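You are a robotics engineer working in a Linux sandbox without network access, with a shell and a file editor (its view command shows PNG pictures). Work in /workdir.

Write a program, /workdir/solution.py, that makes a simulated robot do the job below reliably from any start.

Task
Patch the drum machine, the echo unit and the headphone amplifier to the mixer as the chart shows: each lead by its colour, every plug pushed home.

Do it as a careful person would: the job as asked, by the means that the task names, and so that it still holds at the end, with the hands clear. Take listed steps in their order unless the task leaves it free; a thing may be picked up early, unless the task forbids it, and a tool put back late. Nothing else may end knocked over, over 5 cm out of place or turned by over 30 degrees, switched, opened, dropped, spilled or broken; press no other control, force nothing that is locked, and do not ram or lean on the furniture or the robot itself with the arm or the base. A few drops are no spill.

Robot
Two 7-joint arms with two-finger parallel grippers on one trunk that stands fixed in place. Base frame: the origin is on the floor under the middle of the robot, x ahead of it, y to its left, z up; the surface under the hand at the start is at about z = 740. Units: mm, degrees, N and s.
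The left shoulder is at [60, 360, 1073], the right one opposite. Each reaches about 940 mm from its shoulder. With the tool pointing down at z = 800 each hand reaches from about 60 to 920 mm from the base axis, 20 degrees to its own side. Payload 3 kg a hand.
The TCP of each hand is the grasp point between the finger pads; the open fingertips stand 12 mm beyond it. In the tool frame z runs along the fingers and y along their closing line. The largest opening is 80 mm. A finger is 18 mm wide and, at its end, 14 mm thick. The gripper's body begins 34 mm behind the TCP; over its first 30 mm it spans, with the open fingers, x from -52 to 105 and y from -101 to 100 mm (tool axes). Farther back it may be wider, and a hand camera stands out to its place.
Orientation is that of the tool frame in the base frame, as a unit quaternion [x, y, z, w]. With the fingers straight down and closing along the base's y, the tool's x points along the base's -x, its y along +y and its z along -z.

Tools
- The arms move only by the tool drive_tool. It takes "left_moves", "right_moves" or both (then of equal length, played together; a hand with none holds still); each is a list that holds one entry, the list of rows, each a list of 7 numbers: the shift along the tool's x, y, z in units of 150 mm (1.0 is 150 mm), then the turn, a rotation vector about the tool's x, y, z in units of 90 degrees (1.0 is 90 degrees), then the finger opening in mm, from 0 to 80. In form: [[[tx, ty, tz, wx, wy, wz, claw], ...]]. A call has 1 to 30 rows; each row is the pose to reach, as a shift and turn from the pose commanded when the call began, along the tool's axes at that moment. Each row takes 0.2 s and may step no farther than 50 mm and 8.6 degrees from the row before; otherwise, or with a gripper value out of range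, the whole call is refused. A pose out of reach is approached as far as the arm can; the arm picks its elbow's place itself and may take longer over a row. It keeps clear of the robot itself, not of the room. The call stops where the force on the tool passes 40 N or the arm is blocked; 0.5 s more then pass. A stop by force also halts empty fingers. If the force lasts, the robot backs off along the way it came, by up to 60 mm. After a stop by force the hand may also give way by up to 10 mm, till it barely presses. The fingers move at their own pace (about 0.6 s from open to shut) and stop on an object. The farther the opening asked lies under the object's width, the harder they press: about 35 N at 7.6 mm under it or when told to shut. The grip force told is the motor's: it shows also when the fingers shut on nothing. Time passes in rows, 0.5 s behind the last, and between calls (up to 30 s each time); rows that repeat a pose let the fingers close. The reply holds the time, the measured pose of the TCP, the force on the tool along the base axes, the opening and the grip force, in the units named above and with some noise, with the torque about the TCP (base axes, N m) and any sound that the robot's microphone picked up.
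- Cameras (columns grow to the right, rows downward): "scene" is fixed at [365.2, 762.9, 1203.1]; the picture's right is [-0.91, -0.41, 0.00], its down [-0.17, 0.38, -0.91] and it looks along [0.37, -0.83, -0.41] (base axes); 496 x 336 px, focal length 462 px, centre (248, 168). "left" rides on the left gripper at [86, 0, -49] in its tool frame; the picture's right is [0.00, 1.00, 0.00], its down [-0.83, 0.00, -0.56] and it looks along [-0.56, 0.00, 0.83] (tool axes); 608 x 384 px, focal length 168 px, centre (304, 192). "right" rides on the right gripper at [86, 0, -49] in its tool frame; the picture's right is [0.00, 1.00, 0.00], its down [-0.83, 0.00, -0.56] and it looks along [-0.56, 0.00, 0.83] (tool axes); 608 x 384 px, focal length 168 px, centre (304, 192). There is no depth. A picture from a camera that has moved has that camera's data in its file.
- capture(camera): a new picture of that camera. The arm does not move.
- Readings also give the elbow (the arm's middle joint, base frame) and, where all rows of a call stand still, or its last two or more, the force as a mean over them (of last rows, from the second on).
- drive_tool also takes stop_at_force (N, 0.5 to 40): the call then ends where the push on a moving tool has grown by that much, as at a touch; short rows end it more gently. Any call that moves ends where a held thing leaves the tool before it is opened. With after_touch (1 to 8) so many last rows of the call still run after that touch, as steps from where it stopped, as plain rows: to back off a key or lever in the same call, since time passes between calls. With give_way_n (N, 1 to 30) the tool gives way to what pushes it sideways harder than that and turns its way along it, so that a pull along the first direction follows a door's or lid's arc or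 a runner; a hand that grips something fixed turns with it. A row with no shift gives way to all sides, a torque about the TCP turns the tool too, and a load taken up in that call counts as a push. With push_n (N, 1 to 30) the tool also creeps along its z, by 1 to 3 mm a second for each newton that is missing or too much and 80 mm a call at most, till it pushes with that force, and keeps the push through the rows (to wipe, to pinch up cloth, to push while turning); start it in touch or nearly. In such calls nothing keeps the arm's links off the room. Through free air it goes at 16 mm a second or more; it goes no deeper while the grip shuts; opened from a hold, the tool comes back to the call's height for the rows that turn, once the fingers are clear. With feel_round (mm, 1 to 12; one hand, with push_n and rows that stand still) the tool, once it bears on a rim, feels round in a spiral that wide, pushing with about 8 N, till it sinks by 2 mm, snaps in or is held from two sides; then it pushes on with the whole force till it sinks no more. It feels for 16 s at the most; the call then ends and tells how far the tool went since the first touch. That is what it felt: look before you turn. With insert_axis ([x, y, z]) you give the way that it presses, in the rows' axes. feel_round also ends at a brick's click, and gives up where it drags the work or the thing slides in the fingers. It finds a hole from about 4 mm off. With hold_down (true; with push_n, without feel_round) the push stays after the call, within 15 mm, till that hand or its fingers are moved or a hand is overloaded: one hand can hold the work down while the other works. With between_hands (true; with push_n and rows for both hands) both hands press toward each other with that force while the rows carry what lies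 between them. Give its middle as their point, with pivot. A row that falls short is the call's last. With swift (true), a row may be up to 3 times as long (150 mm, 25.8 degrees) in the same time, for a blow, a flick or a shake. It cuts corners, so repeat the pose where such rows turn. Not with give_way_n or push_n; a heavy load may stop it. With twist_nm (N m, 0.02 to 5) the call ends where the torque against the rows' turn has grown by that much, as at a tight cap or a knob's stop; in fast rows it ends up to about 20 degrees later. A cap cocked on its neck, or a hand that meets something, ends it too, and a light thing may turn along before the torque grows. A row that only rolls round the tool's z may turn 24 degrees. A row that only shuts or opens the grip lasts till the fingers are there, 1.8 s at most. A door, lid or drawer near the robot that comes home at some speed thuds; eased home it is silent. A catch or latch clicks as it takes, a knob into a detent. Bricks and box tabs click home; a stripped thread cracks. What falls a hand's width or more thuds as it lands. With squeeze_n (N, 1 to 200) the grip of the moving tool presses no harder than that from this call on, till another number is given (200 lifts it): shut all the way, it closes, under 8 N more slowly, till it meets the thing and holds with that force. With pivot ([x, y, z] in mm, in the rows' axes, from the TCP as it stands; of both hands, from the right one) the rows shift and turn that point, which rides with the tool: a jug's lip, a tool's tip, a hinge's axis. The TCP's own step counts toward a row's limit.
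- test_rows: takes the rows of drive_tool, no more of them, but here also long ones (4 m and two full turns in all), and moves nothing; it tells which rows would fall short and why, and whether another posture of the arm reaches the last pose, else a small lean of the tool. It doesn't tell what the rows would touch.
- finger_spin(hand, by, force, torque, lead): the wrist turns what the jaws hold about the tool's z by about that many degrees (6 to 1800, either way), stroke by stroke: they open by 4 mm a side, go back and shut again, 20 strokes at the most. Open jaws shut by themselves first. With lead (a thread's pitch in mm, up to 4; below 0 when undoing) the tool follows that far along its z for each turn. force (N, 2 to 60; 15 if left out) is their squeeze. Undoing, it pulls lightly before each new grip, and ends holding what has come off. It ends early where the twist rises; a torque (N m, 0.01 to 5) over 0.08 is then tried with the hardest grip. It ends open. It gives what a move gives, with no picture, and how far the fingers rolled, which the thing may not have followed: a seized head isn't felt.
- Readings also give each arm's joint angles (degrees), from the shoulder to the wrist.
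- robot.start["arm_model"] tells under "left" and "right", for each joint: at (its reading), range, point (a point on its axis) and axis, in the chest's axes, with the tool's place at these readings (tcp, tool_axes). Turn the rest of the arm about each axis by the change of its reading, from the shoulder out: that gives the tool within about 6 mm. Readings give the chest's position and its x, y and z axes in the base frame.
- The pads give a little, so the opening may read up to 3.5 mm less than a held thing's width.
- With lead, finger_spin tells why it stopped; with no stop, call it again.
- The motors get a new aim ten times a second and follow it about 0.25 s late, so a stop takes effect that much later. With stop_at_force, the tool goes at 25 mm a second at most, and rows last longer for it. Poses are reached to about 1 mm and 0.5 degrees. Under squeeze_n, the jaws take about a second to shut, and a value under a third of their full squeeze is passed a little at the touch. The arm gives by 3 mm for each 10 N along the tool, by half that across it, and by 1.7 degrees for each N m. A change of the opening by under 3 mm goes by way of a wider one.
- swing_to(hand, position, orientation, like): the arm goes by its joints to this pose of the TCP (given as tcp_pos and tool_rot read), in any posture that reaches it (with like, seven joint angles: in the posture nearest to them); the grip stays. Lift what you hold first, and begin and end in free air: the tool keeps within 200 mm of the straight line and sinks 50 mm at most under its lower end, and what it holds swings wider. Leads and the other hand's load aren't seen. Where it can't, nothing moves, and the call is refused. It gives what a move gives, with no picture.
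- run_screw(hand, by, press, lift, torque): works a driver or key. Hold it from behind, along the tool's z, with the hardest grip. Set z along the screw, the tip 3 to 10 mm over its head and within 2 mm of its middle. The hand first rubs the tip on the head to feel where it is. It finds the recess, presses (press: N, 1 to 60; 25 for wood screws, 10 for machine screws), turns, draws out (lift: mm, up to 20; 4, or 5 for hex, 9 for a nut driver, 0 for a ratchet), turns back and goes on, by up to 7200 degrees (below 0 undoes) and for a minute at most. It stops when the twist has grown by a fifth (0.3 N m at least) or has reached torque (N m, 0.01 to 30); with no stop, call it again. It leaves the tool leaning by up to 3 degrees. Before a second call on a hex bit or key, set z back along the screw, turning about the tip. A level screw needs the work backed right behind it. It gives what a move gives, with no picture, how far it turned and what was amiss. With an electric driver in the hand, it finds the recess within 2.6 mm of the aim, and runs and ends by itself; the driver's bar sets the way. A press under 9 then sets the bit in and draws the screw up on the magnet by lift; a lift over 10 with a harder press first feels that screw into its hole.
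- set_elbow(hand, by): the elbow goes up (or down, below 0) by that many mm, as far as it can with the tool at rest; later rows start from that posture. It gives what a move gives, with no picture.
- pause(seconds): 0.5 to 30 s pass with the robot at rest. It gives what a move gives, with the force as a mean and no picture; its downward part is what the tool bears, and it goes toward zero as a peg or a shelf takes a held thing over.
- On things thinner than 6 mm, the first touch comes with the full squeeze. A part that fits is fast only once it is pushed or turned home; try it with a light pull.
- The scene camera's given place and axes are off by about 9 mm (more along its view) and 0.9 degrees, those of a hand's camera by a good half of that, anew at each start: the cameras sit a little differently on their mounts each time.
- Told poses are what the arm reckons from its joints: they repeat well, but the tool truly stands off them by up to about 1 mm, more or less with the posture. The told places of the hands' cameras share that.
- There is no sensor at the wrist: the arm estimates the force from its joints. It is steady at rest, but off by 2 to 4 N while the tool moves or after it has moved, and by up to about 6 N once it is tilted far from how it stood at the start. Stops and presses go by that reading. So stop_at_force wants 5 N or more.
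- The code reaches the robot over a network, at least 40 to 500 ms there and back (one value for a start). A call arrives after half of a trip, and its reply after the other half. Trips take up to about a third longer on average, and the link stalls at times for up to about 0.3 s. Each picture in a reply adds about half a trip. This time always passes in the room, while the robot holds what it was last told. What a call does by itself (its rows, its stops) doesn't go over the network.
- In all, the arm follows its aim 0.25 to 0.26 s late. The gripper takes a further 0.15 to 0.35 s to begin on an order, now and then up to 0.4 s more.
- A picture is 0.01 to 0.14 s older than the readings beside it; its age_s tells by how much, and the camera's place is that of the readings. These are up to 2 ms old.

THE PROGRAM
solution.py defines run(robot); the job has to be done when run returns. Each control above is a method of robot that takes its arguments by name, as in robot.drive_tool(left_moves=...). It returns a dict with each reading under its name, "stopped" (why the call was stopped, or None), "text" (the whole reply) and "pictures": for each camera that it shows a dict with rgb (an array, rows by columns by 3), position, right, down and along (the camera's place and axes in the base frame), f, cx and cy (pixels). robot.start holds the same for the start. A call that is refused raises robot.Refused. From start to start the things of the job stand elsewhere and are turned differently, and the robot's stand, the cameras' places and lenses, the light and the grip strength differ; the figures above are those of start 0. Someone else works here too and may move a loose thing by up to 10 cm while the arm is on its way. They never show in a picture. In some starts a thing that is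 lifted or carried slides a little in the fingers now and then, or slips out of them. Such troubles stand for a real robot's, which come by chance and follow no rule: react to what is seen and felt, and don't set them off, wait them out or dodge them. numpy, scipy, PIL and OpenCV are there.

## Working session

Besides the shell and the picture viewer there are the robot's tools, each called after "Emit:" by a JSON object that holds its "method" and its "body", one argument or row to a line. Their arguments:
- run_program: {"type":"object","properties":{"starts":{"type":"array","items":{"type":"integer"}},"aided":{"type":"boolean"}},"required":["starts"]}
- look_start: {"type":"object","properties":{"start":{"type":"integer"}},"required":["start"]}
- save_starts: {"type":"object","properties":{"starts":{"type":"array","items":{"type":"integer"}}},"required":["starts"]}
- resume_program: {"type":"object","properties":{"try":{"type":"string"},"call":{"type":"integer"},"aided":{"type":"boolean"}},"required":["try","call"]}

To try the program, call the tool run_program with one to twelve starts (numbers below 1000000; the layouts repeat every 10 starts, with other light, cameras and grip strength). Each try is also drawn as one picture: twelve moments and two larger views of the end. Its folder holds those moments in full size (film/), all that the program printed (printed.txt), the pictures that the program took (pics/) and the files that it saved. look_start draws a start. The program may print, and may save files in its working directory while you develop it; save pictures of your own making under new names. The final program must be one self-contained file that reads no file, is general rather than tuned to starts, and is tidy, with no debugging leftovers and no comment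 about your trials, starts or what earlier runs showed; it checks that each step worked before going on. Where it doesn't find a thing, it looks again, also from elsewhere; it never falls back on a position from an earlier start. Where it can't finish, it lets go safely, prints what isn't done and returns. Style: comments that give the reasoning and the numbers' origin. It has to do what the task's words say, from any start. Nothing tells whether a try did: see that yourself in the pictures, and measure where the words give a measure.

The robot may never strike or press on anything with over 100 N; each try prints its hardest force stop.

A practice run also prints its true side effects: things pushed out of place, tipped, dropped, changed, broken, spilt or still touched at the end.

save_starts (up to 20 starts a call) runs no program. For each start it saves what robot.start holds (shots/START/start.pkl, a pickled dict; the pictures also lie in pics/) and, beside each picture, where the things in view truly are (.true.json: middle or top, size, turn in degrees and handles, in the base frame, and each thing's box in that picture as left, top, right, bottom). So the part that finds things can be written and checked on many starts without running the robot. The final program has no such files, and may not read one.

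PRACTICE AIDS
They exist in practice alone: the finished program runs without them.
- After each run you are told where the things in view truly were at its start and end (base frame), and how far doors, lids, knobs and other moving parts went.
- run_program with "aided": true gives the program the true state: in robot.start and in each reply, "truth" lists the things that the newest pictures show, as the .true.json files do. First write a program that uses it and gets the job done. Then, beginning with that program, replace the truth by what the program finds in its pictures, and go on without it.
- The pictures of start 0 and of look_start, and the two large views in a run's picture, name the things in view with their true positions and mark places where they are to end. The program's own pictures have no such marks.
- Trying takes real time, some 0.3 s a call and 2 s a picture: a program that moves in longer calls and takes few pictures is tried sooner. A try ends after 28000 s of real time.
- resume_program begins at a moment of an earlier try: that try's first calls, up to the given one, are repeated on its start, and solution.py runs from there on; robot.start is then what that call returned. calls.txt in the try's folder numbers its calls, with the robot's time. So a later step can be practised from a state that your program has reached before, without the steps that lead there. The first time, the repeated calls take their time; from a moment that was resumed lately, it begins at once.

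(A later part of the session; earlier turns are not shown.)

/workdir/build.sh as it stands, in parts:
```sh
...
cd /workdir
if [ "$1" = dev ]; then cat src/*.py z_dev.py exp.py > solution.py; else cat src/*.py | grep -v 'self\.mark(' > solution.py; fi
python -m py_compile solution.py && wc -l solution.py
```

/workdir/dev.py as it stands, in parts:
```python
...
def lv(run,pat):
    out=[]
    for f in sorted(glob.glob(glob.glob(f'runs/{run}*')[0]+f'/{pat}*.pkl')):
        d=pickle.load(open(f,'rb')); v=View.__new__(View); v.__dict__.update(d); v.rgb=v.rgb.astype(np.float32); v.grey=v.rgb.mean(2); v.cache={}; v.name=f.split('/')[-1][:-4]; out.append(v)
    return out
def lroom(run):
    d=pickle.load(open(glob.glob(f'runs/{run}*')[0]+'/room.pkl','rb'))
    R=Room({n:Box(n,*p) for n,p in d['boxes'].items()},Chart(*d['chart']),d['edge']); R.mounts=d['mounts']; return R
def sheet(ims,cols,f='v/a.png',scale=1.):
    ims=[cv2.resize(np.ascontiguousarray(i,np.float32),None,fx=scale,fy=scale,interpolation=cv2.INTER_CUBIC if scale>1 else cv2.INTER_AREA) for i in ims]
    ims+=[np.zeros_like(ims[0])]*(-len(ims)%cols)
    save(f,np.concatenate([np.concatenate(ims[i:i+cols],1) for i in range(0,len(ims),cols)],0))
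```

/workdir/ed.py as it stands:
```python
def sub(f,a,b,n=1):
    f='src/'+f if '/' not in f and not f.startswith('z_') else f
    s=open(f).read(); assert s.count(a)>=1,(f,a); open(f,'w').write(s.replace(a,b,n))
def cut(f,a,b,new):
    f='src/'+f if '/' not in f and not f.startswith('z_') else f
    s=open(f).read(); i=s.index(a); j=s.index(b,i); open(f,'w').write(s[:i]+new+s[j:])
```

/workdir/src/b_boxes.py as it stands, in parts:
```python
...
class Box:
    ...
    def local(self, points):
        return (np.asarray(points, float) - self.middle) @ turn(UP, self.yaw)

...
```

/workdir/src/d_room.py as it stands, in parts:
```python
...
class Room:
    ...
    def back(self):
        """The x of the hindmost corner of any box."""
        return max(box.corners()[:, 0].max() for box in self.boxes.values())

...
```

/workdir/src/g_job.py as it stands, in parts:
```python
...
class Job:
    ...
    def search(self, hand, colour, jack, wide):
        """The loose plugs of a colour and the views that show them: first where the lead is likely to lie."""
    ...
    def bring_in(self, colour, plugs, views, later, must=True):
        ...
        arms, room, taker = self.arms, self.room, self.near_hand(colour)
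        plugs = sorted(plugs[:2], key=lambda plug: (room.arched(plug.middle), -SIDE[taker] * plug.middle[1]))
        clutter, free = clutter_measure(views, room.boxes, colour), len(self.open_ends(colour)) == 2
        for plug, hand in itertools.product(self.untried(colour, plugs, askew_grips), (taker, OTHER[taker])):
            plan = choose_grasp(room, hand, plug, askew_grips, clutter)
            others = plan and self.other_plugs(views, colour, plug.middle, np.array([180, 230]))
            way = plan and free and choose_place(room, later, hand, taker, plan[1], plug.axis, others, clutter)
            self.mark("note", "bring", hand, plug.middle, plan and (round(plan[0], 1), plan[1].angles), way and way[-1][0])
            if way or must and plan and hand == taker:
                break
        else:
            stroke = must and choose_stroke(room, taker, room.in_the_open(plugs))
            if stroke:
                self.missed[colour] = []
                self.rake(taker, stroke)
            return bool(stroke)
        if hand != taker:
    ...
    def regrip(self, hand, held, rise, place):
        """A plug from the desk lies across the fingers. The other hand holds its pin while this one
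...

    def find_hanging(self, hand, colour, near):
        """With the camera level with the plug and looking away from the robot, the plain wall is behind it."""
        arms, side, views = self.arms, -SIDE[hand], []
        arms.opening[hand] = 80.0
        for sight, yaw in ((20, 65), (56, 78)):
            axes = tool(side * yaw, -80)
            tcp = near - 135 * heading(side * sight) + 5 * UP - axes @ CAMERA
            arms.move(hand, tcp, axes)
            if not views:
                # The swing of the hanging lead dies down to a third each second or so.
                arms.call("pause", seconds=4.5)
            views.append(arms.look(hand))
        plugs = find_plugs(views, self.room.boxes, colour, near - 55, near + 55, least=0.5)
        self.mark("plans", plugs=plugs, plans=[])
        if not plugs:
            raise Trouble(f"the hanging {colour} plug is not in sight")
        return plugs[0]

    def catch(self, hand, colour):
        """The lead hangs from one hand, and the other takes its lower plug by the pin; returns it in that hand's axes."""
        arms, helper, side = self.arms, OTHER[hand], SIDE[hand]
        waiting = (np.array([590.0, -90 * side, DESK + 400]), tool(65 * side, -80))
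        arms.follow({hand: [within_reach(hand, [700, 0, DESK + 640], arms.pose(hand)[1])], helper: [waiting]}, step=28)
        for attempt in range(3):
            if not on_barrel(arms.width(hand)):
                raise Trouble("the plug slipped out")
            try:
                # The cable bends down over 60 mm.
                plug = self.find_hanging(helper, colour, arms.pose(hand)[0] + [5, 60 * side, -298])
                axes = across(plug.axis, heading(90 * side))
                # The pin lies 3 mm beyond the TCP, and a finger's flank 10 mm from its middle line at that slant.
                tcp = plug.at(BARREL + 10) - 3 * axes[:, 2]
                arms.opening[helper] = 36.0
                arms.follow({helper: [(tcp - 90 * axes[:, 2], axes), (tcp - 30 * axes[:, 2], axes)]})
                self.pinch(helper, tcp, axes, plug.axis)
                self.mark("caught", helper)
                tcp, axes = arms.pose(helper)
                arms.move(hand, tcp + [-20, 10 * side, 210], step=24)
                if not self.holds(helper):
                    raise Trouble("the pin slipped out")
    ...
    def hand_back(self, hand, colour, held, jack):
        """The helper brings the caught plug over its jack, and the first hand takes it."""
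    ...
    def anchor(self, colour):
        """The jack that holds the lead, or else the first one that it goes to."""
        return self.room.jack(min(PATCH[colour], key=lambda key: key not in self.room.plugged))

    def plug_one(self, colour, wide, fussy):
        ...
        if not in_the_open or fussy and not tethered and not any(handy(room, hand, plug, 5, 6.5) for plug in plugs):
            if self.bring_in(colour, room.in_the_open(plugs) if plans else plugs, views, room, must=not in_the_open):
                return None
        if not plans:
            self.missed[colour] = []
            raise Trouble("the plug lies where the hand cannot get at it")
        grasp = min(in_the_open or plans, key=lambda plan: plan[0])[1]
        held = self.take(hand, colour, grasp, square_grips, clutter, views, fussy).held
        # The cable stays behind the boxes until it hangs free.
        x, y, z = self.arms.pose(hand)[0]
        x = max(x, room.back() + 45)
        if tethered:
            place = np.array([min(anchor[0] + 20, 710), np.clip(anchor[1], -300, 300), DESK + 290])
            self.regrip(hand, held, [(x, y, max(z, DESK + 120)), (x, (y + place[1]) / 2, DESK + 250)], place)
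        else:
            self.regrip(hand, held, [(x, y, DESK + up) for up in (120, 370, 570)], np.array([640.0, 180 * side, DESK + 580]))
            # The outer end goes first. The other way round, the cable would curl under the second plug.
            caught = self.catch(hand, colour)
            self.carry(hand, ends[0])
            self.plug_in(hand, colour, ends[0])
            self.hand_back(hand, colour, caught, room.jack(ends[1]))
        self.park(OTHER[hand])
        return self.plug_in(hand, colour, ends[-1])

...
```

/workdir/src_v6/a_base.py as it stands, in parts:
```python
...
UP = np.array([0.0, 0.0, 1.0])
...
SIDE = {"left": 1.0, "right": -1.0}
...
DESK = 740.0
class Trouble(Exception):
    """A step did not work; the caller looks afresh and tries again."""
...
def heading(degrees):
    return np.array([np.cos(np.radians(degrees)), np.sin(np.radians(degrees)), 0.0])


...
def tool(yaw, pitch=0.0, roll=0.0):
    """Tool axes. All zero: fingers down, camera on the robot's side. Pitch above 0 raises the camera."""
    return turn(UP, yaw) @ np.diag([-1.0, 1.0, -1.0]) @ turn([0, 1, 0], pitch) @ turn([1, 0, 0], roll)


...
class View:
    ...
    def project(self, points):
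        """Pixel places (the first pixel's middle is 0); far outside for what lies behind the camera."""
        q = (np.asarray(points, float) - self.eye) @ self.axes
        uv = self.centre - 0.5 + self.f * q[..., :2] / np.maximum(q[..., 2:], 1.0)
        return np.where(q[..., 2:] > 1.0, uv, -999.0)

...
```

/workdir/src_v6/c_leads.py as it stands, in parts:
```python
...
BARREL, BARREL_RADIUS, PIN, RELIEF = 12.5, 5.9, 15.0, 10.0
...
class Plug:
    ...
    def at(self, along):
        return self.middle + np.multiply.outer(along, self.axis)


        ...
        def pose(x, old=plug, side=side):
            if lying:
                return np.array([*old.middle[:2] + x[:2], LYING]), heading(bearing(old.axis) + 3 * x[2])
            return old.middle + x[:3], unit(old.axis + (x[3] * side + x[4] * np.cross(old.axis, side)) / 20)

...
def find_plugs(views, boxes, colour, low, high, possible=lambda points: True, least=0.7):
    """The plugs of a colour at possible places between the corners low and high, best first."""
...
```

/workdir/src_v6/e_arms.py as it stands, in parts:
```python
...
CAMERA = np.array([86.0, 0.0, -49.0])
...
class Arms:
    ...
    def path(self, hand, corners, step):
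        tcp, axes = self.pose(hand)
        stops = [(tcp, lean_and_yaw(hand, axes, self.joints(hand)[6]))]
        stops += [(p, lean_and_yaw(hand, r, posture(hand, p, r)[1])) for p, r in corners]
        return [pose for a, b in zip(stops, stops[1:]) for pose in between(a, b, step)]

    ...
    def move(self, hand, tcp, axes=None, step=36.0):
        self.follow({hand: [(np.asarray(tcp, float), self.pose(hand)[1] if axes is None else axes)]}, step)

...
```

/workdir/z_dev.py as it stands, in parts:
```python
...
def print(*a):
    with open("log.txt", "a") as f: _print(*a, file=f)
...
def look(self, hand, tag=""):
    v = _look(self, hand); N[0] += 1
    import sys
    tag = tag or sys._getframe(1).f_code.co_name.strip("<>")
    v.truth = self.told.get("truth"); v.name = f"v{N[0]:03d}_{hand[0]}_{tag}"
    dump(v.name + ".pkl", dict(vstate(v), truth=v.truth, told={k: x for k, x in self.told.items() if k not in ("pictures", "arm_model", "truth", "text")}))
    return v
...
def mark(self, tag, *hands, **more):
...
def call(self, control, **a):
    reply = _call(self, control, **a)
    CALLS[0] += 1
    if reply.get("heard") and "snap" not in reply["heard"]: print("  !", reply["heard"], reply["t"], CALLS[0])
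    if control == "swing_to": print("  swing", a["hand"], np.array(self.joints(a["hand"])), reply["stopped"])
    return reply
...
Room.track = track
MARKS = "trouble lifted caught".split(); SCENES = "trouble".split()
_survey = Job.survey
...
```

```bash
cd /workdir; awk '/== pink LEFT wide=False/,/== black/' runs/037_start64/log.txt | cut -c1-190 | head -70; awk '/c=1396/,/== black/' runs/037_start64/log.txt | grep -v "note\|plugs" | cut -c1-150 | head -60
```

```text
== pink LEFT wide=False t=1408 c=775 v=187
  plugs [ 709.6 -490.1  746. ] b-98 z0.00 s0.94; [ 781.5 -165.8  746. ] b85 z0.00 s0.94; plans 0.9 [ 709.6 -490.1  753.5] [  0.  -0.   0. -98.]; 3.2 [ 782.3 -166.3  756.7] [10.  5. -0. 94.];
  note spares (1.5,) [ 709.6 -490.3  746. ] 0.9507868186234094 (np.float64(0.018595041322314047), array([ 709.6, -490.3,  753.5]), 22.0)
  note run up 0.0
  note width 11.2
  [v194_r_taken t=1440 c=791 w=11.2 F=[-1.1, 1.4, 0.1] M=[-0.02, -0.18, 0.11] q3=-22.3]
  plugs [ 725.   -57.3 1083. ] b49 z-1.00 s0.97; plans t=1496 c=818
  aim right ('headphone amp', 'LEFT') [ 693.1 -300.1  785.8]
  push [-0.8 -0.1  4. ] [3.2, -0.7, -0.3] stop  t=1525 c=835
  push [-0.9 -0.1 -0.2] [0.5, -0.3, 1.3] stop SNAP t=1527 c=836
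  note shift -4
  swing left [-13.8  19.7  -0.5  98.1   0.3  62.3 -14.7] None
DROP pink second c=851
  aim right ('mixer', 'LEFT') [ 692.9 -300.3  785.8]
  push [ 1.7  1.1 24.3] [0.6, -0.1, 1.3] stop  t=1565 c=862
  push [ 8.8  1.3 -5.7] [1.1, 0.9, 4.2] stop  t=1578 c=863
  push [ 8.7  1.5 -5.9] [1.7, -0.3, 2.5] stop  t=1579 c=864
  push [ 9.4  1.2 -3.1] [1.0, 0.2, 2.3] stop  t=1586 c=868
  aim right ('mixer', 'LEFT') [ 692.9 -300.3  785.8]
  push [-0.3 -0.5 -2.6] [1.5, -0.4, 4.5]   t=1601 c=878
  push [-0.4 -0.5 -3. ] [1.4, -0.4, 1.4] stop  t=1603 c=879
  aim right ('mixer', 'LEFT') [ 692.9 -300.3  785.8]
pink lead: the plug slipped out
  swing right [-13.5  19.8  -0.7  97.9   0.   62.5 -14.3] None
== pink LEFT wide=True t=1626 c=891 v=203
  plugs [671.4 -95.6 796.9] b175 z-0.02 s0.94; plans 2.8 [671.4 -95.6 805.1] [  0.  -0.   0. 175.]; t=1655 c=915
  note spares (1.5,) [671.6 -95.8 797.1] 0.9465325565529976 (np.float64(1.890210803444583), array([671.6, -95.8, 805.1]), 22.0)
  note run up 0.0
  note width 10.8
  [v218_r_taken t=1677 c=924 w=10.8 F=[1.5, -0.8, 4.1] M=[0.14, 0.09, 0.01] q3=24.5]
  aim right ('mixer', 'LEFT') [ 692.9 -300.3  785.8]
  track mixer [ 52.1 -34.3   0.    5.9]
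  push [-1.5  0.   6. ] [1.8, -0.8, 1.5] stop  t=1743 c=960
  push [-3.1 -0.9  0.4] [2.8, 1.9, 0.6] stop SNAP t=1752 c=961
  push [-2.6 -0.4  0.1] [4.1, 0.7, 0.3] stop  t=1754 c=962
== ready black [872.6 -76.8 746. ] b90 s0.88; [ 887.7 -409.1  746. ] b-87 s0.74; t=1771 c=975 v=225
== purple OUT wide=False t=1771 c=975 v=225
  plugs [848.9 -42.  746. ] b85 z0.00 s0.97; [ 772.7 -367.   746. ] b-110 z0.00 s0.96; plans 2.3 [ 773.3 -367.1  755.4] [   1.    4.   -0. -102.]; t=1785 c=983
  note spares (1.5,) [ 772.9 -367.2  746. ] 0.9643828678795876 (np.float64(1.7114395011968653), array([ 773.5, -367.3,  755.4]), 26.8)
  note run up 0.0
  note width 10.8
  [v232_r_taken t=1800 c=991 w=10.8 F=[-1.4, 0.2, 2.4] M=[-0.04, -0.11, 0.05] q3=-7.3] (array([-2.9, -0.4,  9.1]), -158.0, 90)
  plugs [ 724.2  -62.8 1081.6] b-47 z-1.00 s0.92; plans t=1867 c=1029
  aim right ('echo unit', 'OUT') [ 636.3 -186.1  785.8]
  push [-2.4 -0.3 11.6] [-0.3, -0.3, 3.4] stop  t=1898 c=1052
  push [-3.1 -1.6 -1.9] [0.6, -0.1, 2.0] stop  t=1900 c=1053
  push [-3.1 -1.5 -1.9] [0.3, 0.0, 1.8] stop  t=1902 c=1054
  aim right ('echo unit', 'OUT') [ 636.3 -186.1  785.8]
purple lead: the plug slipped out
  lay_down left purple
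  swing left [-14.1  19.7  -0.1  98.1  -0.2  62.3 -13.9] None
== purple OUT wide=True t=1936 c=1069 v=240
  plugs [ 823.1 -129.7  747.9] b177 z-0.05 s0.86; [ 823.  -167.4  746. ] b85 z0.00 s0.78; plans 4.6 [ 823.  -130.2  755.4] [  4.  -1.   0. 169.]; 5.5 [ 823.1 -169.5  755.9] [20.  1. -0. 93.]
  note spares (1.5,) [ 823.2 -129.9  747.8] 0.9113219760017577 (np.float64(2.5654301321767656), array([ 823.1, -130.4,  755.4]), 26.8)
  note run up 0.0 [49.1 53.9 -1.8]
purple lead: the fingers met something beside the purple plug
== black RIGHT wide=False t=2000 c=1107 v=254
== purple OUT wide=False t=2474 c=1396 v=324
  [v331_r_taken t=2500 c=1413 w=11.5 F=[1.3, 2.8, 3.2] M=[-0.29, 0.12, 0.12] q3=20.6] (array([-2.6, -0.3,  6.9]), -118.0, 89)
  aim right ('echo unit', 'OUT') [ 636.3 -186.1  785.8]
  push [-2.   0.3  2.7] [-0.7, 0.7, 1.6] stop  t=2584 c=1465
  push [-2.1  0.3  2.6] [-0.1, 0.2, 2.9] stop  t=2585 c=1466
  aim right ('echo unit', 'OUT') [ 636.3 -186.1  785.8]
purple lead: the plug slipped out
  ! thud 2596.5 1473
  swing left [-13.9  19.5  -0.3  98.4   0.   61.9 -14.4] None
  lay_down right purple
  ! thud 2608.4 1477
  swing right [-13.6  19.7  -0.8  98.1   0.3  62.4 -14.3] None
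== purple OUT wide=True t=2628 c=1484 v=339
  [v354_r_taken t=2679 c=1516 w=11.2 F=[1.9, 3.1, 0.9] M=[-0.25, 0.07, 0.06] q3=-6.4] (array([-0.4,  0.2,  9.8]), -116.0, 89)
  aim right ('echo unit', 'OUT') [ 636.3 -186.1  785.8]
  push [-1.3 -0.2 13. ] [1.4, 0.7, 2.1] stop  t=2766 c=1571
  push [-4.  -1.7 -0.8] [0.2, 1.6, 0.2] stop  t=2770 c=1572
  push [-3.9 -1.6 -0.8] [1.1, -0.4, 1.8] stop  t=2772 c=1573
  aim right ('echo unit', 'OUT') [ 636.3 -186.1  785.8]
purple lead: the plug slipped out
  ! thud 2784.1 1580
  swing left [-13.8  19.8  -0.5  98.    0.1  62.4 -14.6] None
  lay_down right purple
  swing right [-13.7  19.8  -0.7  97.9   0.4  62.5 -14.5] None
== purple OUT wide=True t=2816 c=1591 v=362
  [v377_r_taken t=2867 c=1623 w=11.5 F=[0.1, 0.0, 2.2] M=[0.12, -0.06, 0.04] q3=-10.5] (array([-1.2, -0.2,  8.5]), -131.0, 90)
  aim right ('echo unit', 'OUT') [ 636.3 -186.1  785.8]
  track echo unit [72.2 -9.   0.   0. ]
  push [-1.4 -0.6  5.9] [3.4, 1.4, 1.8] stop  t=2955 c=1675
  push [-0.9 -6.9  2.9] [1.1, 1.5, 1.4] stop  t=2964 c=1676
  push [-0.8 -6.8  2.8] [0.6, 1.0, 3.1] stop  t=2966 c=1677
  push [ 0.1 -6.7  8.1] [1.3, 1.8, 3.7] stop  t=2972 c=1681
  aim right ('echo unit', 'OUT') [ 708.4 -195.4  785.8]
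  track echo unit [-0.6 -6.2  0.   0. ]
  push [-0.8  0.1 10. ] [0.2, -0.2, 0.1] stop  t=2983 c=1688
  push [-3.8  0.9  6.7] [1.5, -3.0, 9.1]   t=3000 c=1689
  push [-2.7  0.7  6.3] [2.6, 0.9, 4.4] stop  t=3002 c=1690
  push [-4.7  0.4  9.6] [-1.2, -1.8, 2.1] stop  t=3009 c=1694
  aim right ('echo unit', 'OUT') [ 708.3 -201.7  785.8]
  push [ 3.7 -0.2 20.1] [0.7, 0.9, 1.5] stop  t=3020 c=1702
  push [ 2.6 -0.9 11.5] [0.4, 2.3, 2.1] stop  t=3031 c=1703
  aim right ('echo unit', 'OUT') [ 707.7 -201.6  785.8]
  push [-7.5 -0.5 18.7] [-0.4, 1.5, 3.2] stop  t=3041 c=1710
  push [-2.  -1.6 10. ] [1.6, 5.3, 7.3]   t=3058 c=1711
purple lead: the purple plug did not go into OUT
  ! thud 3061.9 1714
  swing left [-13.5  19.6  -0.8  98.2   0.2  62.2 -14.6] None
  lay_down right purple
  swing right [-14.1  19.9  -0.2  97.7   0.1  62.7 -14.2] None
== black RIGHT wide=False t=3093 c=1725 v=389
```

View /workdir/runs/037_start64/film.png

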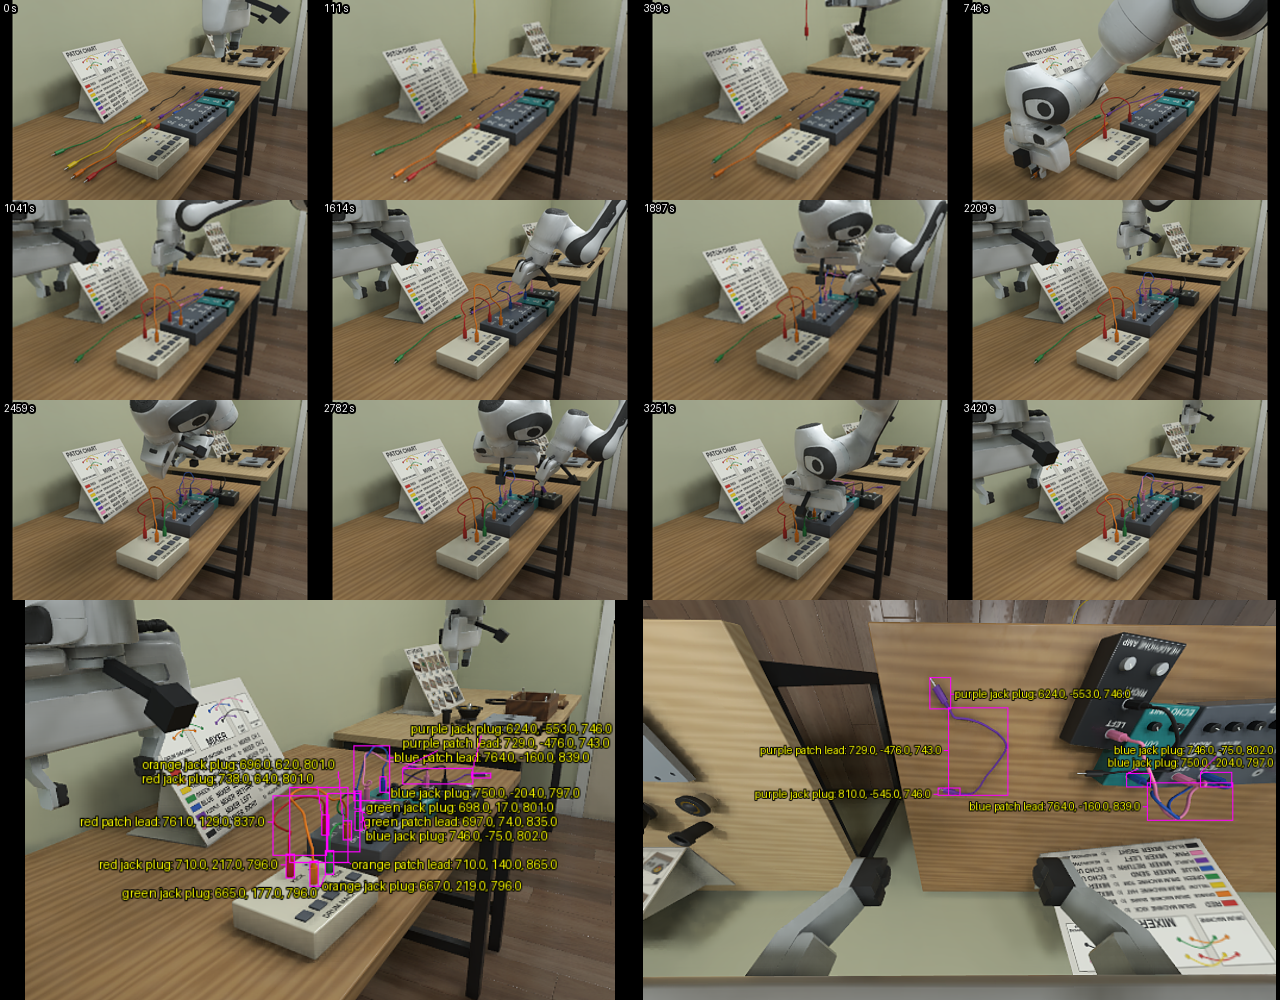

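```bash
cd /workdir; awk '/c=1102/,/== pink/' runs/037_start67/log.txt | cut -c1-260; sed -n 1160,1182p runs/037_start67/calls.txt | tr '\n' ';'; echo; grep -h "left the tool" runs/*/log.txt runs/*/printed.txt | cut -c1-250 | sort | uniq -c; grep -l "left the tool" runs/*/log.txt runs/*/printed.txt; ls runs/037_start67/s*.png | tr '\n' ' ' | sed 's#runs/037_start67/##g'
```

```text
== green TOM wide=False t=2014 c=1102 v=282
  plugs [769.8 300.7 746. ] b97 z0.00 s0.98; [798.1 -29.4 746. ] b-85 z0.00 s0.85; plans 0.4 [769.8 300.7 753.5] [ 0. -0.  0. 97.]; 7.0 [797.3 -26.2 756.4] [-29.  -7.   0. -77.]; t=2024 c=1110
  note spares (1.5,) [770.3 299.2 746. ] 0.9391735661489313 (np.float64(0.018595041322314047), array([770.3, 299.2, 753.5]), 22.0)
  note run up 0.0
  note width 11.0
  [v289_l_taken t=2039 c=1118 w=11.0 F=[0.3, 0.7, 2.6] M=[-0.1, -0.14, 0.09] q3=-10.7] (array([-5.4,  0.6,  8.1]), -77.0, 89)
  plugs [ 728.    62.  1084.6] b-139 z-1.00 s0.92; plans t=2093 c=1144
  aim left ('drum machine', 'TOM') [648.6  17.2 784.4]
  push [2.1 0.1 9. ] [2.6, -1.5, 2.6] stop  t=2124 c=1164
  push [1.7 0.2 4. ] [0.4, -0.5, 2.8] stop SNAP t=2130 c=1165
  push [1.7 0.2 4. ] [-0.5, -1.1, 2.2] stop  t=2132 c=1166
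  note shift -9
green lead: stopped in row 1 (right hand): the held thing left the tool; the commanded pose is now the measured one
  swing left [-14.1  19.7  -0.1  97.9   0.2  62.6 -14.6] None
  ! thud 2152.4 1179
  swing right [-13.7  19.7  -0.6  98.    0.4  62.4 -14.6] None
== pink LEFT wide=False t=2160 c=1183 v=294
1160 2118.1 s drive_tool;1161 2119.0 s drive_tool;1162 2119.8 s drive_tool;1163 2120.8 s drive_tool;1164 2123.6 s drive_tool;1165 2129.7 s drive_tool;1166 2131.6 s drive_tool;1167 2133.2 s drive_tool;1168 2134.6 s drive_tool;1169 2136.3 s drive_tool;1170 2138.5 s drive_tool;1171 2139.9 s drive_tool;1172 2141.1 s drive_tool;1173 2141.2 s capture;1174 2142.3 s drive_tool;1175 2142.5 s capture;1176 2144.2 s drive_tool;1177 2148.9 s drive_tool;1178 2150.8 s swing_to;1179 2152.4 s drive_tool;1180 2154.3 s drive_tool;1181 2157.8 s drive_tool;1182 2159.3 s swing_to;
      1 black lead: stopped in row 2 (right hand): the held thing left the tool; the commanded pose is now the measured one
      1 black lead: stopped in row 6 (left hand): the held thing left the tool; the commanded pose is now the measured one
      1 blue lead: stopped in row 2 (right hand): the held thing left the tool; the commanded pose is now the measured one
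      1 green lead: stopped in row 1 (right hand): the held thing left the tool; the commanded pose is now the measured one
      1 move left [719.8 203.4 770.8] stopped stopped in row 3 (left hand): the held thing left the tool; the commanded pose is now the measured one err 1.7117242768624676 [721.2 204.3 771.2]
      1 pink lead: stopped in row 2 (left hand): the held thing left the tool; the commanded pose is now the measured one
      1 purple lead: stopped in row 6 (left hand): the held thing left the tool; the commanded pose is now the measured one
runs/017_start18/log.txt
runs/024_start26/log.txt
runs/026_start30/log.txt
runs/026_start35/log.txt
runs/033_start45/log.txt
runs/037_start67/log.txt
runs/009_start0/printed.txt
s028_taken.png s032_trouble.png s044_trouble.png s056_trouble.png s063_taken.png s065_trouble.png s080_taken.png s087_taken.png s101_taken.png s105_trouble.png s119_trouble.png s131_taken.png s135_trouble.png s150_taken.png s164_taken.png s164_trouble.png s176_trouble.png s188_trouble.png s200_taken.png s205_trouble.png s220_taken.png s230_trouble.png s242_trouble.png s256_trouble.png s282_trouble.png s289_taken.png s294_trouble.png s306_trouble.png s318_trouble.png s325_taken.png s332_taken.png s341_trouble.png s357_trouble.png s369_trouble.png s381_trouble.png s388_taken.png 
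```

```bash
cd /workdir; ls runs/037_start67/v29[0-6]*; grep -h "note shift" runs/03[3-7]*/log.txt | awk '{print $3}' | sort -n | uniq -c | tr '\n' ';'; cat > t60.py <<'E'
exec(open('dev.py').read())
import sys,os
ims=[]
for run in sys.argv[1:]:
    sh=[l.split()[2] for l in open(f'runs/{run}/log.txt') if l.startswith('  note shift')]
    for f,s in zip(sorted(glob.glob(f'runs/{run}/v*hand_back.pkl')),sh):
        v=lv(run,os.path.basename(f)[:-4])[0]
        u,w=v.project(v.tcp-40*v.tool[:,0]+35*v.tool[:,2]).astype(int)
        im=cv2.resize(v.rgb[max(w-55,0):w+55,u-70:u+70],(420,330),interpolation=cv2.INTER_CUBIC)
        cv2.putText(im,f'{run[4:]} {v.name[:4]} shift {s}',(2,14),0,0.5,(255,255,0),1); ims.append(im)
sheet(ims,4)
E
python t60.py 037_start67 034_start54
```

```text
runs/037_start67/v290_r_find_hanging.pkl
runs/037_start67/v291_r_find_hanging.pkl
runs/037_start67/v292_l_aim.pkl
runs/037_start67/v293_l_aim.pkl
runs/037_start67/v294_l_hand_back.pkl
runs/037_start67/v295_r_scan.pkl
runs/037_start67/v296_r_scan.pkl
      3 -10;      3 -9;      7 -8;     12 -7;     10 -6;     13 -5;      9 -4;      7 -3;      6 -2;      7 -1;     12 0;      6 1;      3 2;      3 3;
```

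View /workdir/v/a.png

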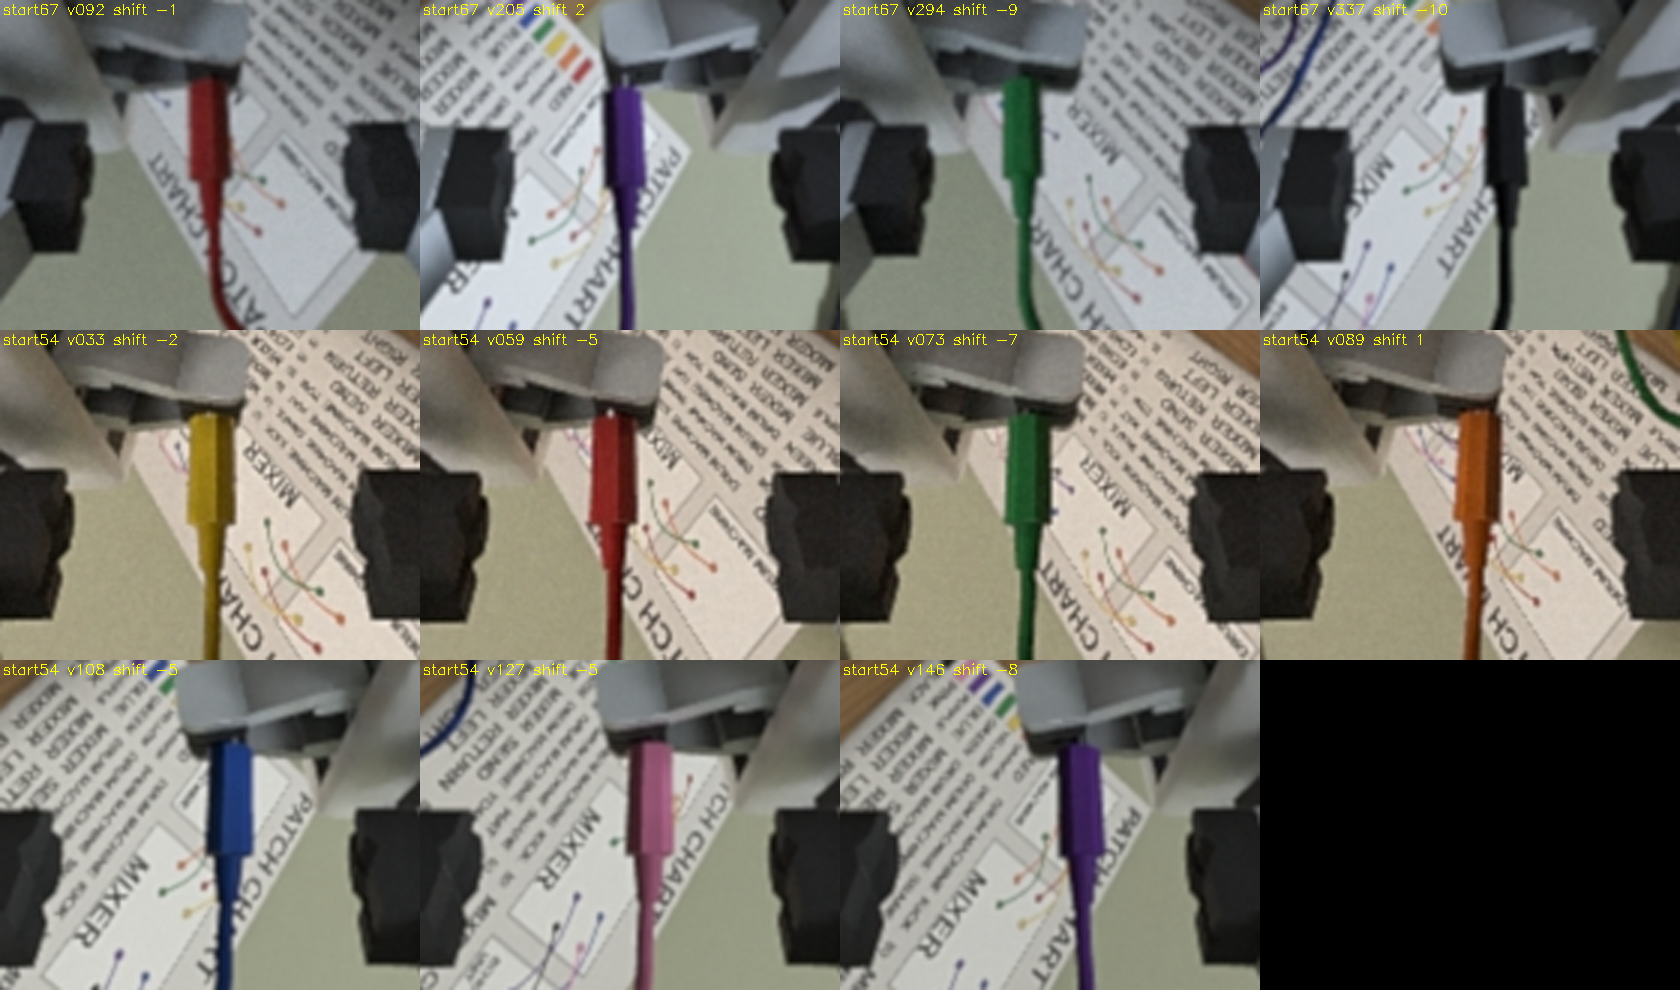

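```bash
cd /workdir; cat > t61.py <<'E'
exec(open('dev.py').read())
import sys,os
ims=[]
for run in sys.argv[1:]:
    sh=[l.split()[2] for l in open(f'runs/{run}/log.txt') if l.startswith('  note shift')]+['?']
    for f,s in zip(sorted(glob.glob(f'runs/{run}/v*caught.pkl')),sh):
        v=lv(run,os.path.basename(f)[:-4])[0]
        u,w=v.project(v.tcp).astype(int); k=6
        im=cv2.resize(np.clip(v.rgb[w-30:w+40,u-25:u+25]*1.6,0,255),None,fx=k,fy=k,interpolation=cv2.INTER_CUBIC)
        for z in (-5,3,12):
            p=(v.project(v.tcp+v.tool@[5,0,z])-[u-25,w-30]+.5)*k
            cv2.line(im,(0,int(p[1])),(90,int(p[1])),(0,255,255),1)
        cv2.putText(im,f'{run[9:]} {v.name[:6]} shift {s}',(2,14),0,0.5,(255,255,0),1); ims.append(im)
sheet(ims,6)
E
python t61.py 034_start54 034_start55
```

```text
(no output)
```

View /workdir/v/a.png

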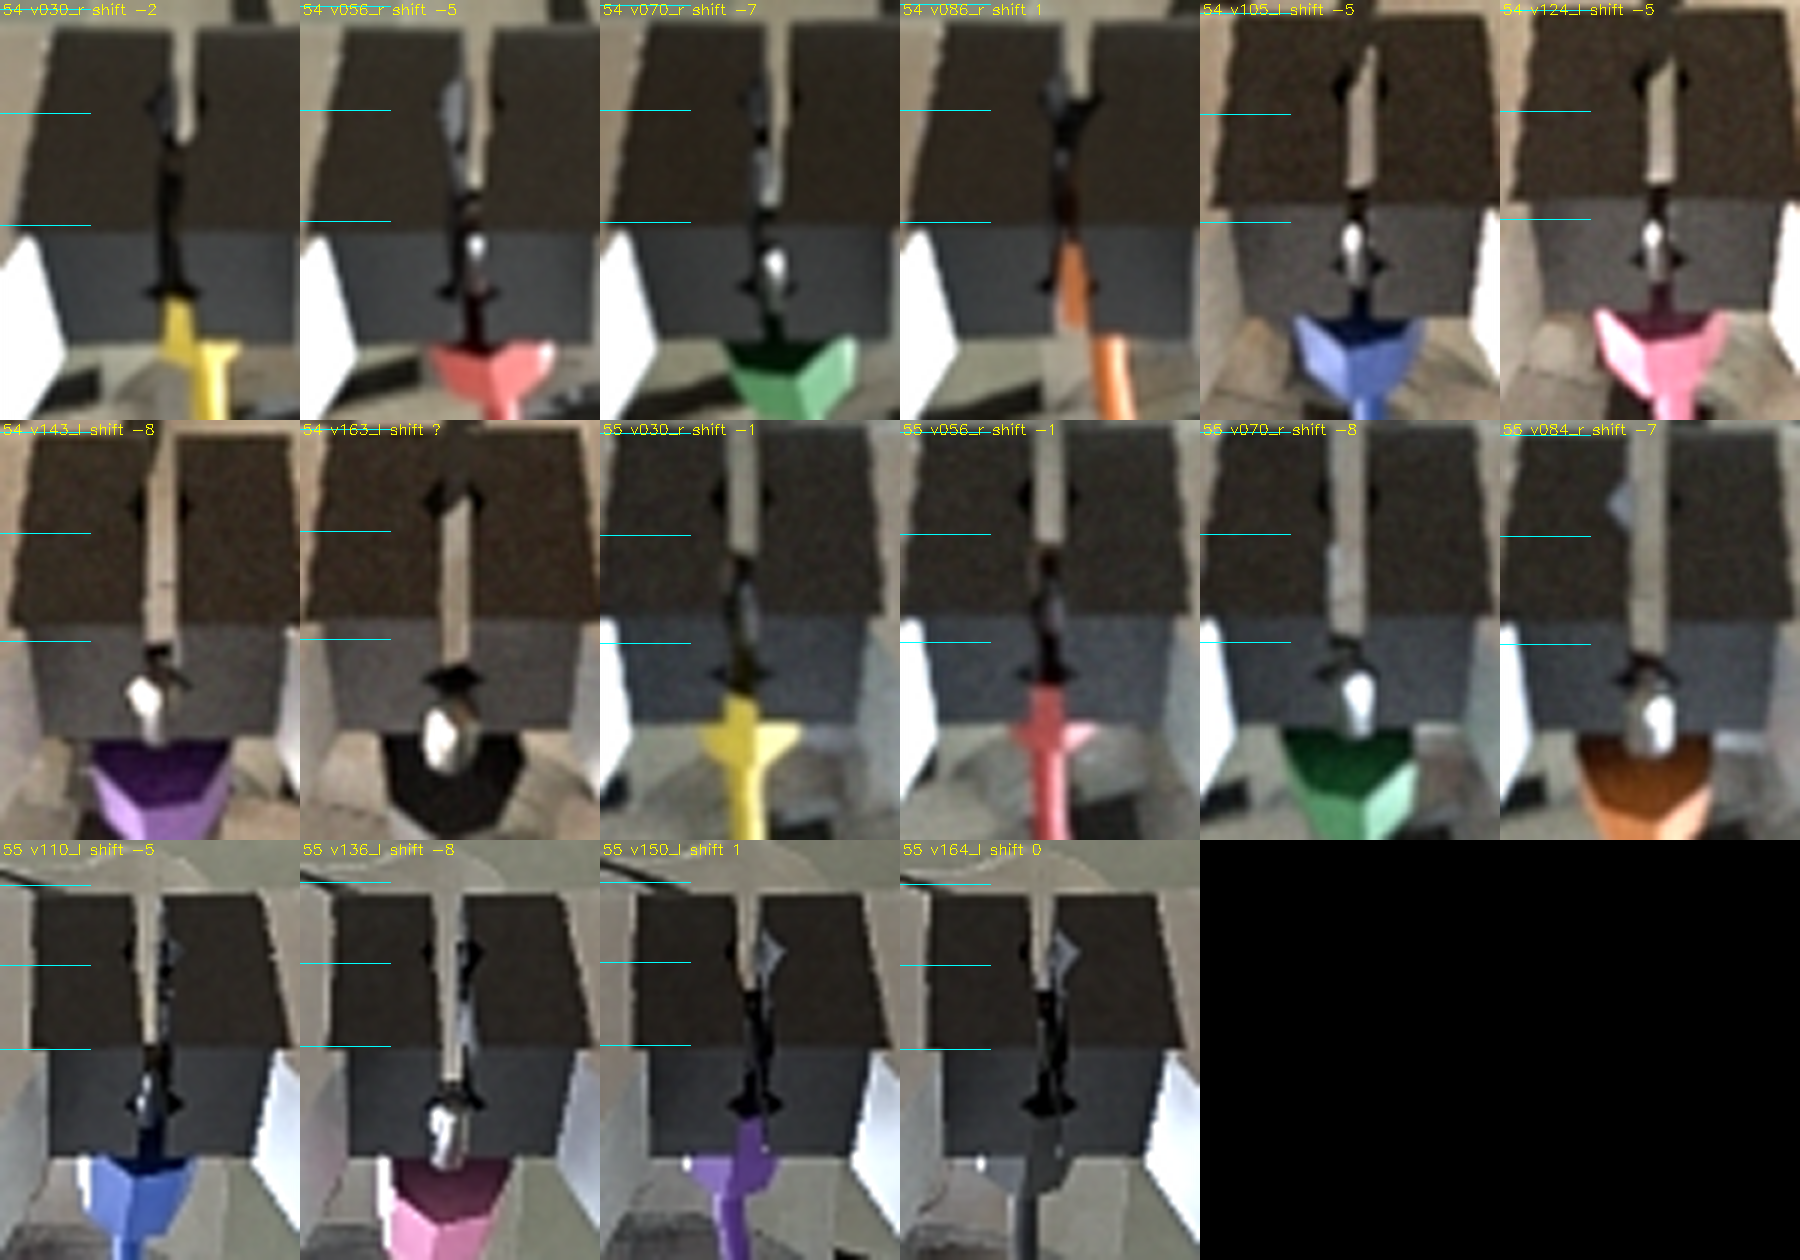

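```bash
cd /workdir; cat > t62.py <<'E'
exec(open('dev.py').read())
import sys,os,re
for run in sys.argv[1:]:
    L=open(f'runs/{run}/log.txt').read().splitlines()
    est=[]
    for i,l in enumerate(L):
        if re.match(r'  plugs \[.*10\d\d\.?\d? *\] .*plans t=',l):
            sh='?'
            for m in L[i+1:]:
                if m.startswith('  note shift'): sh=m.split()[2]; break
                if m.startswith(('==','  plugs')): break
            est.append((np.array(re.search(r'\[(.*?)\]',l)[1].split(),float),sh))
    F=sorted(glob.glob(f'runs/{run}/v*find_hanging.pkl'))
    for k,(e,sh) in enumerate(est):
        vs=[lv(run,os.path.basename(f)[:-4])[0] for f in F[2*k:2*k+2]]
        tr=[[np.array(t['centre']) for t in (v.truth or []) if 'jack plug' in t['name'] and np.linalg.norm(np.array(t['centre'])-e)<40] for v in vs]
        print(vs[0].name[:6],e,'shift',sh,'truth-est',[t[0]-e if t else None for t in tr], 'dt',round(vs[1].told['t']-vs[0].told['t'],1))
E
python t62.py 037_start64 037_start67
```

```text
v073_r [ 724.7   56.5 1081.2] shift ? truth-est [array([-0.7, -0.5, -2.2]), array([-0.7, -0.5, -2.2])] dt 1.2
v117_r [ 724.5   60.9 1082.3] shift 0 truth-est [array([-0.5,  0.1, -2.3]), array([-0.5,  0.1, -2.3])] dt 1.4
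v151_l [ 729.   -60.2 1082. ] shift ? truth-est [array([-5. ,  1.2, -2. ]), array([-5. ,  4.2, -2. ])] dt 1.4
v168_l [ 731.1  -53.8 1084.1] shift -1 truth-est [array([-2.1, -0.2, -3.1]), array([-2.1, -0.2, -3.1])] dt 1.2
v195_l [ 725.   -57.3 1083. ] shift -4 truth-est [None, None] dt 2.0
v233_l [ 724.2  -62.8 1081.6] shift ? truth-est [array([-0.2, -1.2, -2.6]), array([-0.2, -1.2, -2.6])] dt 1.6
v269_l [ 728.3  -55.  1079.8] shift ? truth-est [None, None] dt 1.4
v321_r [ 724.2   57.8 1084.3] shift ? truth-est [array([-1.2,  0.2, -2.3]), array([-1.2,  0.2, -2.3])] dt 1.2
v332_l [ 723.6  -45.6 1086. ] shift ? truth-est [array([-2.6, -1.4, -3. ]), array([-2.6, -1.4, -3. ])] dt 1.4
v355_l [ 734.   -45.5 1089.9] shift ? truth-est [array([-1. , -0.5, -3.9]), array([-1. , -0.5, -3.9])] dt 1.4
v378_l [ 733.8  -53.4 1088.5] shift ? truth-est [array([-1.8, -0.6, -2.5]), array([-1.8, -0.6, -2.5])] dt 1.4
v029_r [ 727.4   60.6 1080.7] shift ? truth-est [array([-3.4, -2.6, -1.7]), array([-1.4, -4.6, -1.7])] dt 2.3
v064_r [ 720.6   62.8 1083.9] shift ? truth-est [array([ 1.4, -0.8, -1.9]), array([ 1.4, -0.8, -1.9])] dt 1.4
v088_r [ 720.6   56.5 1087.9] shift -1 truth-est [array([ 0.4, -1.5, -1.9]), array([ 0.4, -1.5, -1.9])] dt 2.1
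v102_r [ 721.1   61.4 1081.8] shift ? truth-est [array([-0.1, -1.4, -1.8]), array([-0.1, -1.4, -1.8])] dt 1.5
v132_l [ 731.   -65.9 1080.4] shift ? truth-est [array([-8. ,  3.9,  1.6]), array([-6. ,  6.9,  0.6])] dt 1.4
v201_l [ 731.3  -49.  1080. ] shift 2 truth-est [array([-1.3,  2. ,  1. ]), array([-2.3,  0. ,  1. ])] dt 1.3
v290_r [ 728.    62.  1084.6] shift -9 truth-est [array([-5. , -3. , -1.6]), array([-4. , -6. , -1.6])] dt 1.4
v333_l [ 733.7  -63.8 1079.9] shift -10 truth-est [None, None] dt 2.0
```

```bash
cd /workdir; python - <<'E'
from ed import *
cut('g_job.py','''    def find_hanging(''','''    def catch(''','''    def find_hanging(self, hand, colour, near):
        """With the camera level with the plug and looking away from the robot, the plain wall is behind it.

        A plug that moves by 3 mm between two looks seems 7 mm off, half the length of the pads. The error changes
        sign with the order of the looks, so the hand goes to and fro until two pairs of them agree.
        """
        arms, side, views, plug = self.arms, -SIDE[hand], [], None
        arms.opening[hand] = 80.0
        for sight, yaw in ((56, 78), (20, 65)) * 5:
            axes = tool(side * yaw, -80)
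            arms.move(hand, near - 135 * heading(side * sight) + 5 * UP - axes @ CAMERA, axes)
            if not views:
                # The swing of the hanging lead dies down to a third each second or so.
                arms.call("pause", seconds=5.5)
            views = views[-1:] + [arms.look(hand)]
            if len(views) == 2:
                found = find_plugs(views, self.room.boxes, colour, near - 55, near + 55, least=0.5)
                self.mark("plans", plugs=found, plans=[])
                if not found:
                    raise Trouble(f"the hanging {colour} plug is not in sight")
                if plug and np.linalg.norm(found[0].middle - plug.middle) < 2.5:
                    return found[0]
                plug = found[0]
        raise Trouble(f"the hanging {colour} plug does not come to rest")

''')
sub('g_job.py','''                # The pin lies 3 mm beyond the TCP, and a finger's flank 10 mm from its middle line at that slant.
                tcp = plug.at(BARREL + 10) - 3 * axes[:, 2]''','''                # The pads' middle lies 4 mm beyond the TCP, and a finger's flank 10 mm from its middle line at that slant.
                tcp = plug.at(BARREL + 10) - 4 * axes[:, 2]''')
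cut('g_job.py','''        # The cable stays behind the boxes until it hangs free.''','''            # The outer end goes first.''','''        x, y, _ = tcp = self.arms.pose(hand)[0]
        if tethered:
            # Straight up, clear of the patched leads; the cable is long enough for that.
            place = np.array([min(anchor[0] + 20, 710), np.clip(anchor[1], -300, 300), DESK + 290])
            self.regrip(hand, held, [(x, y, DESK + 220)], place)
        else:
            # The cable stays behind the boxes until it hangs free, unless a box is in the way there.
            if all(abs(box.local(tcp)[1]) > box.half[1] + 20 for box in room.boxes.values()) or x > room.back():
                x = max(x, room.back() + 45)
            self.regrip(hand, held, [(x, y, DESK + up) for up in (120, 370, 570)], np.array([640.0, 180 * side, DESK + 580]))
''')
sub('g_job.py','''if way or must and plan and hand == taker:''','''if way or must and plan and (hand == taker or not free):''')
sub('z_dev.py','MARKS = "trouble lifted caught".split()','MARKS = "trouble".split()')
E
sed -n '/def plug_one/,/def plug_in/p' src/g_job.py; cat > t63.py <<'E'
exec(open('dev.py').read())
import os
F=sorted(glob.glob('runs/037_start67/v*find_hanging.pkl')); R=lroom('037_start67')
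vs=[lv('037_start67',os.path.basename(f)[:-4])[0] for f in F[2:4]]
t=time.time(); near=np.array([705,60,1082.]); P=find_plugs(vs,R.boxes,'red',near-55,near+55,least=.5); print(time.time()-t,P[0].middle)
E
python t63.py
```

```text
    def plug_one(self, colour, wide, fussy):
        """Patch this lead, or clear the way for that. Look far and wide for it, and be fussy about the grasp, if so told."""
        room, hand, ends = self.room, self.near_hand(colour), self.open_ends(colour)
        side, tethered, anchor = SIDE[hand], len(ends) == 1, self.anchor(colour)
        if abs(self.arms.joints(hand)[2]) > 40:
            self.park(hand)
        plugs, views = self.search(hand, colour, anchor, wide)
        trap = not tethered and self.trapping_box(views, colour, plugs)
        if trap:
            return self.free_lead(*trap)
        clutter = clutter_measure(views, room.boxes, colour)
        plans = [choose_grasp(room, hand, plug, square_grips, clutter) for plug in self.untried(colour, plugs, square_grips)]
        plans = [(cost + 15 * (1 - grasp.plug.score), grasp) for cost, grasp in filter(None, plans)]
        self.mark("plans", plugs=plugs, plans=plans)
        # Under a patched lead the hand may hook it and drag its box along, so that is the last resort.
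        in_the_open = [plan for plan in plans if not room.arched(plan[1].tcp)]
        if not in_the_open or fussy and not tethered and not any(handy(room, hand, plug, 5, 6.5) for plug in plugs):
            if self.bring_in(colour, room.in_the_open(plugs) if plans else plugs, views, room, must=not in_the_open):
                return None
        if not plans:
            self.missed[colour] = []
            raise Trouble("the plug lies where the hand cannot get at it")
        grasp = min(in_the_open or plans, key=lambda plan: plan[0])[1]
        held = self.take(hand, colour, grasp, square_grips, clutter, views, fussy).held
        x, y, _ = tcp = self.arms.pose(hand)[0]
        if tethered:
            # Straight up, clear of the patched leads; the cable is long enough for that.
            place = np.array([min(anchor[0] + 20, 710), np.clip(anchor[1], -300, 300), DESK + 290])
            self.regrip(hand, held, [(x, y, DESK + 220)], place)
        else:
            # The cable stays behind the boxes until it hangs free, unless a box is in the way there.
            if all(abs(box.local(tcp)[1]) > box.half[1] + 20 for box in room.boxes.values()) or x > room.back():
                x = max(x, room.back() + 45)
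            self.regrip(hand, held, [(x, y, DESK + up) for up in (120, 370, 570)], np.array([640.0, 180 * side, DESK + 580]))
            # The outer end goes first. The other way round, the cable would curl under the second plug.
            caught = self.catch(hand, colour)
            self.carry(hand, ends[0])
            self.plug_in(hand, colour, ends[0])
            self.hand_back(hand, colour, caught, room.jack(ends[1]))
        self.park(OTHER[hand])
        return self.plug_in(hand, colour, ends[-1])

    def plug_in(self, hand, colour, key):
0.9696965217590332 [ 720.6    62.79 1083.89]
```

```bash
cd /workdir; python - <<'E'
from ed import *
sub('g_job.py','''            if all(abs(box.local(tcp)[1]) > box.half[1] + 20 for box in room.boxes.values()) or x > room.back():''','''            if not any(np.all(np.abs(box.local(tcp)[:2] + [100, 0]) < box.half + [100, 10]) for box in room.boxes.values()):''')
E
python - <<'E'
import re
s=open('/workdir/src/g_job.py').read()
a='''            if not any(np.all(np.abs(box.local(tcp)[:2] + [100, 0]) < box.half + [100, 10]) for box in room.boxes.values()):'''
b='''            if all(box.local(tcp)[0] > box.half[0] or abs(box.local(tcp)[1]) > box.half[1] for box in room.boxes.values()):'''
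open('/workdir/src/g_job.py','w').write(s.replace(a,b))
E
: > exp.py; ./build.sh dev; rm -rf src_v7; cp -r src src_v7
```

```text
1915 solution.py
```

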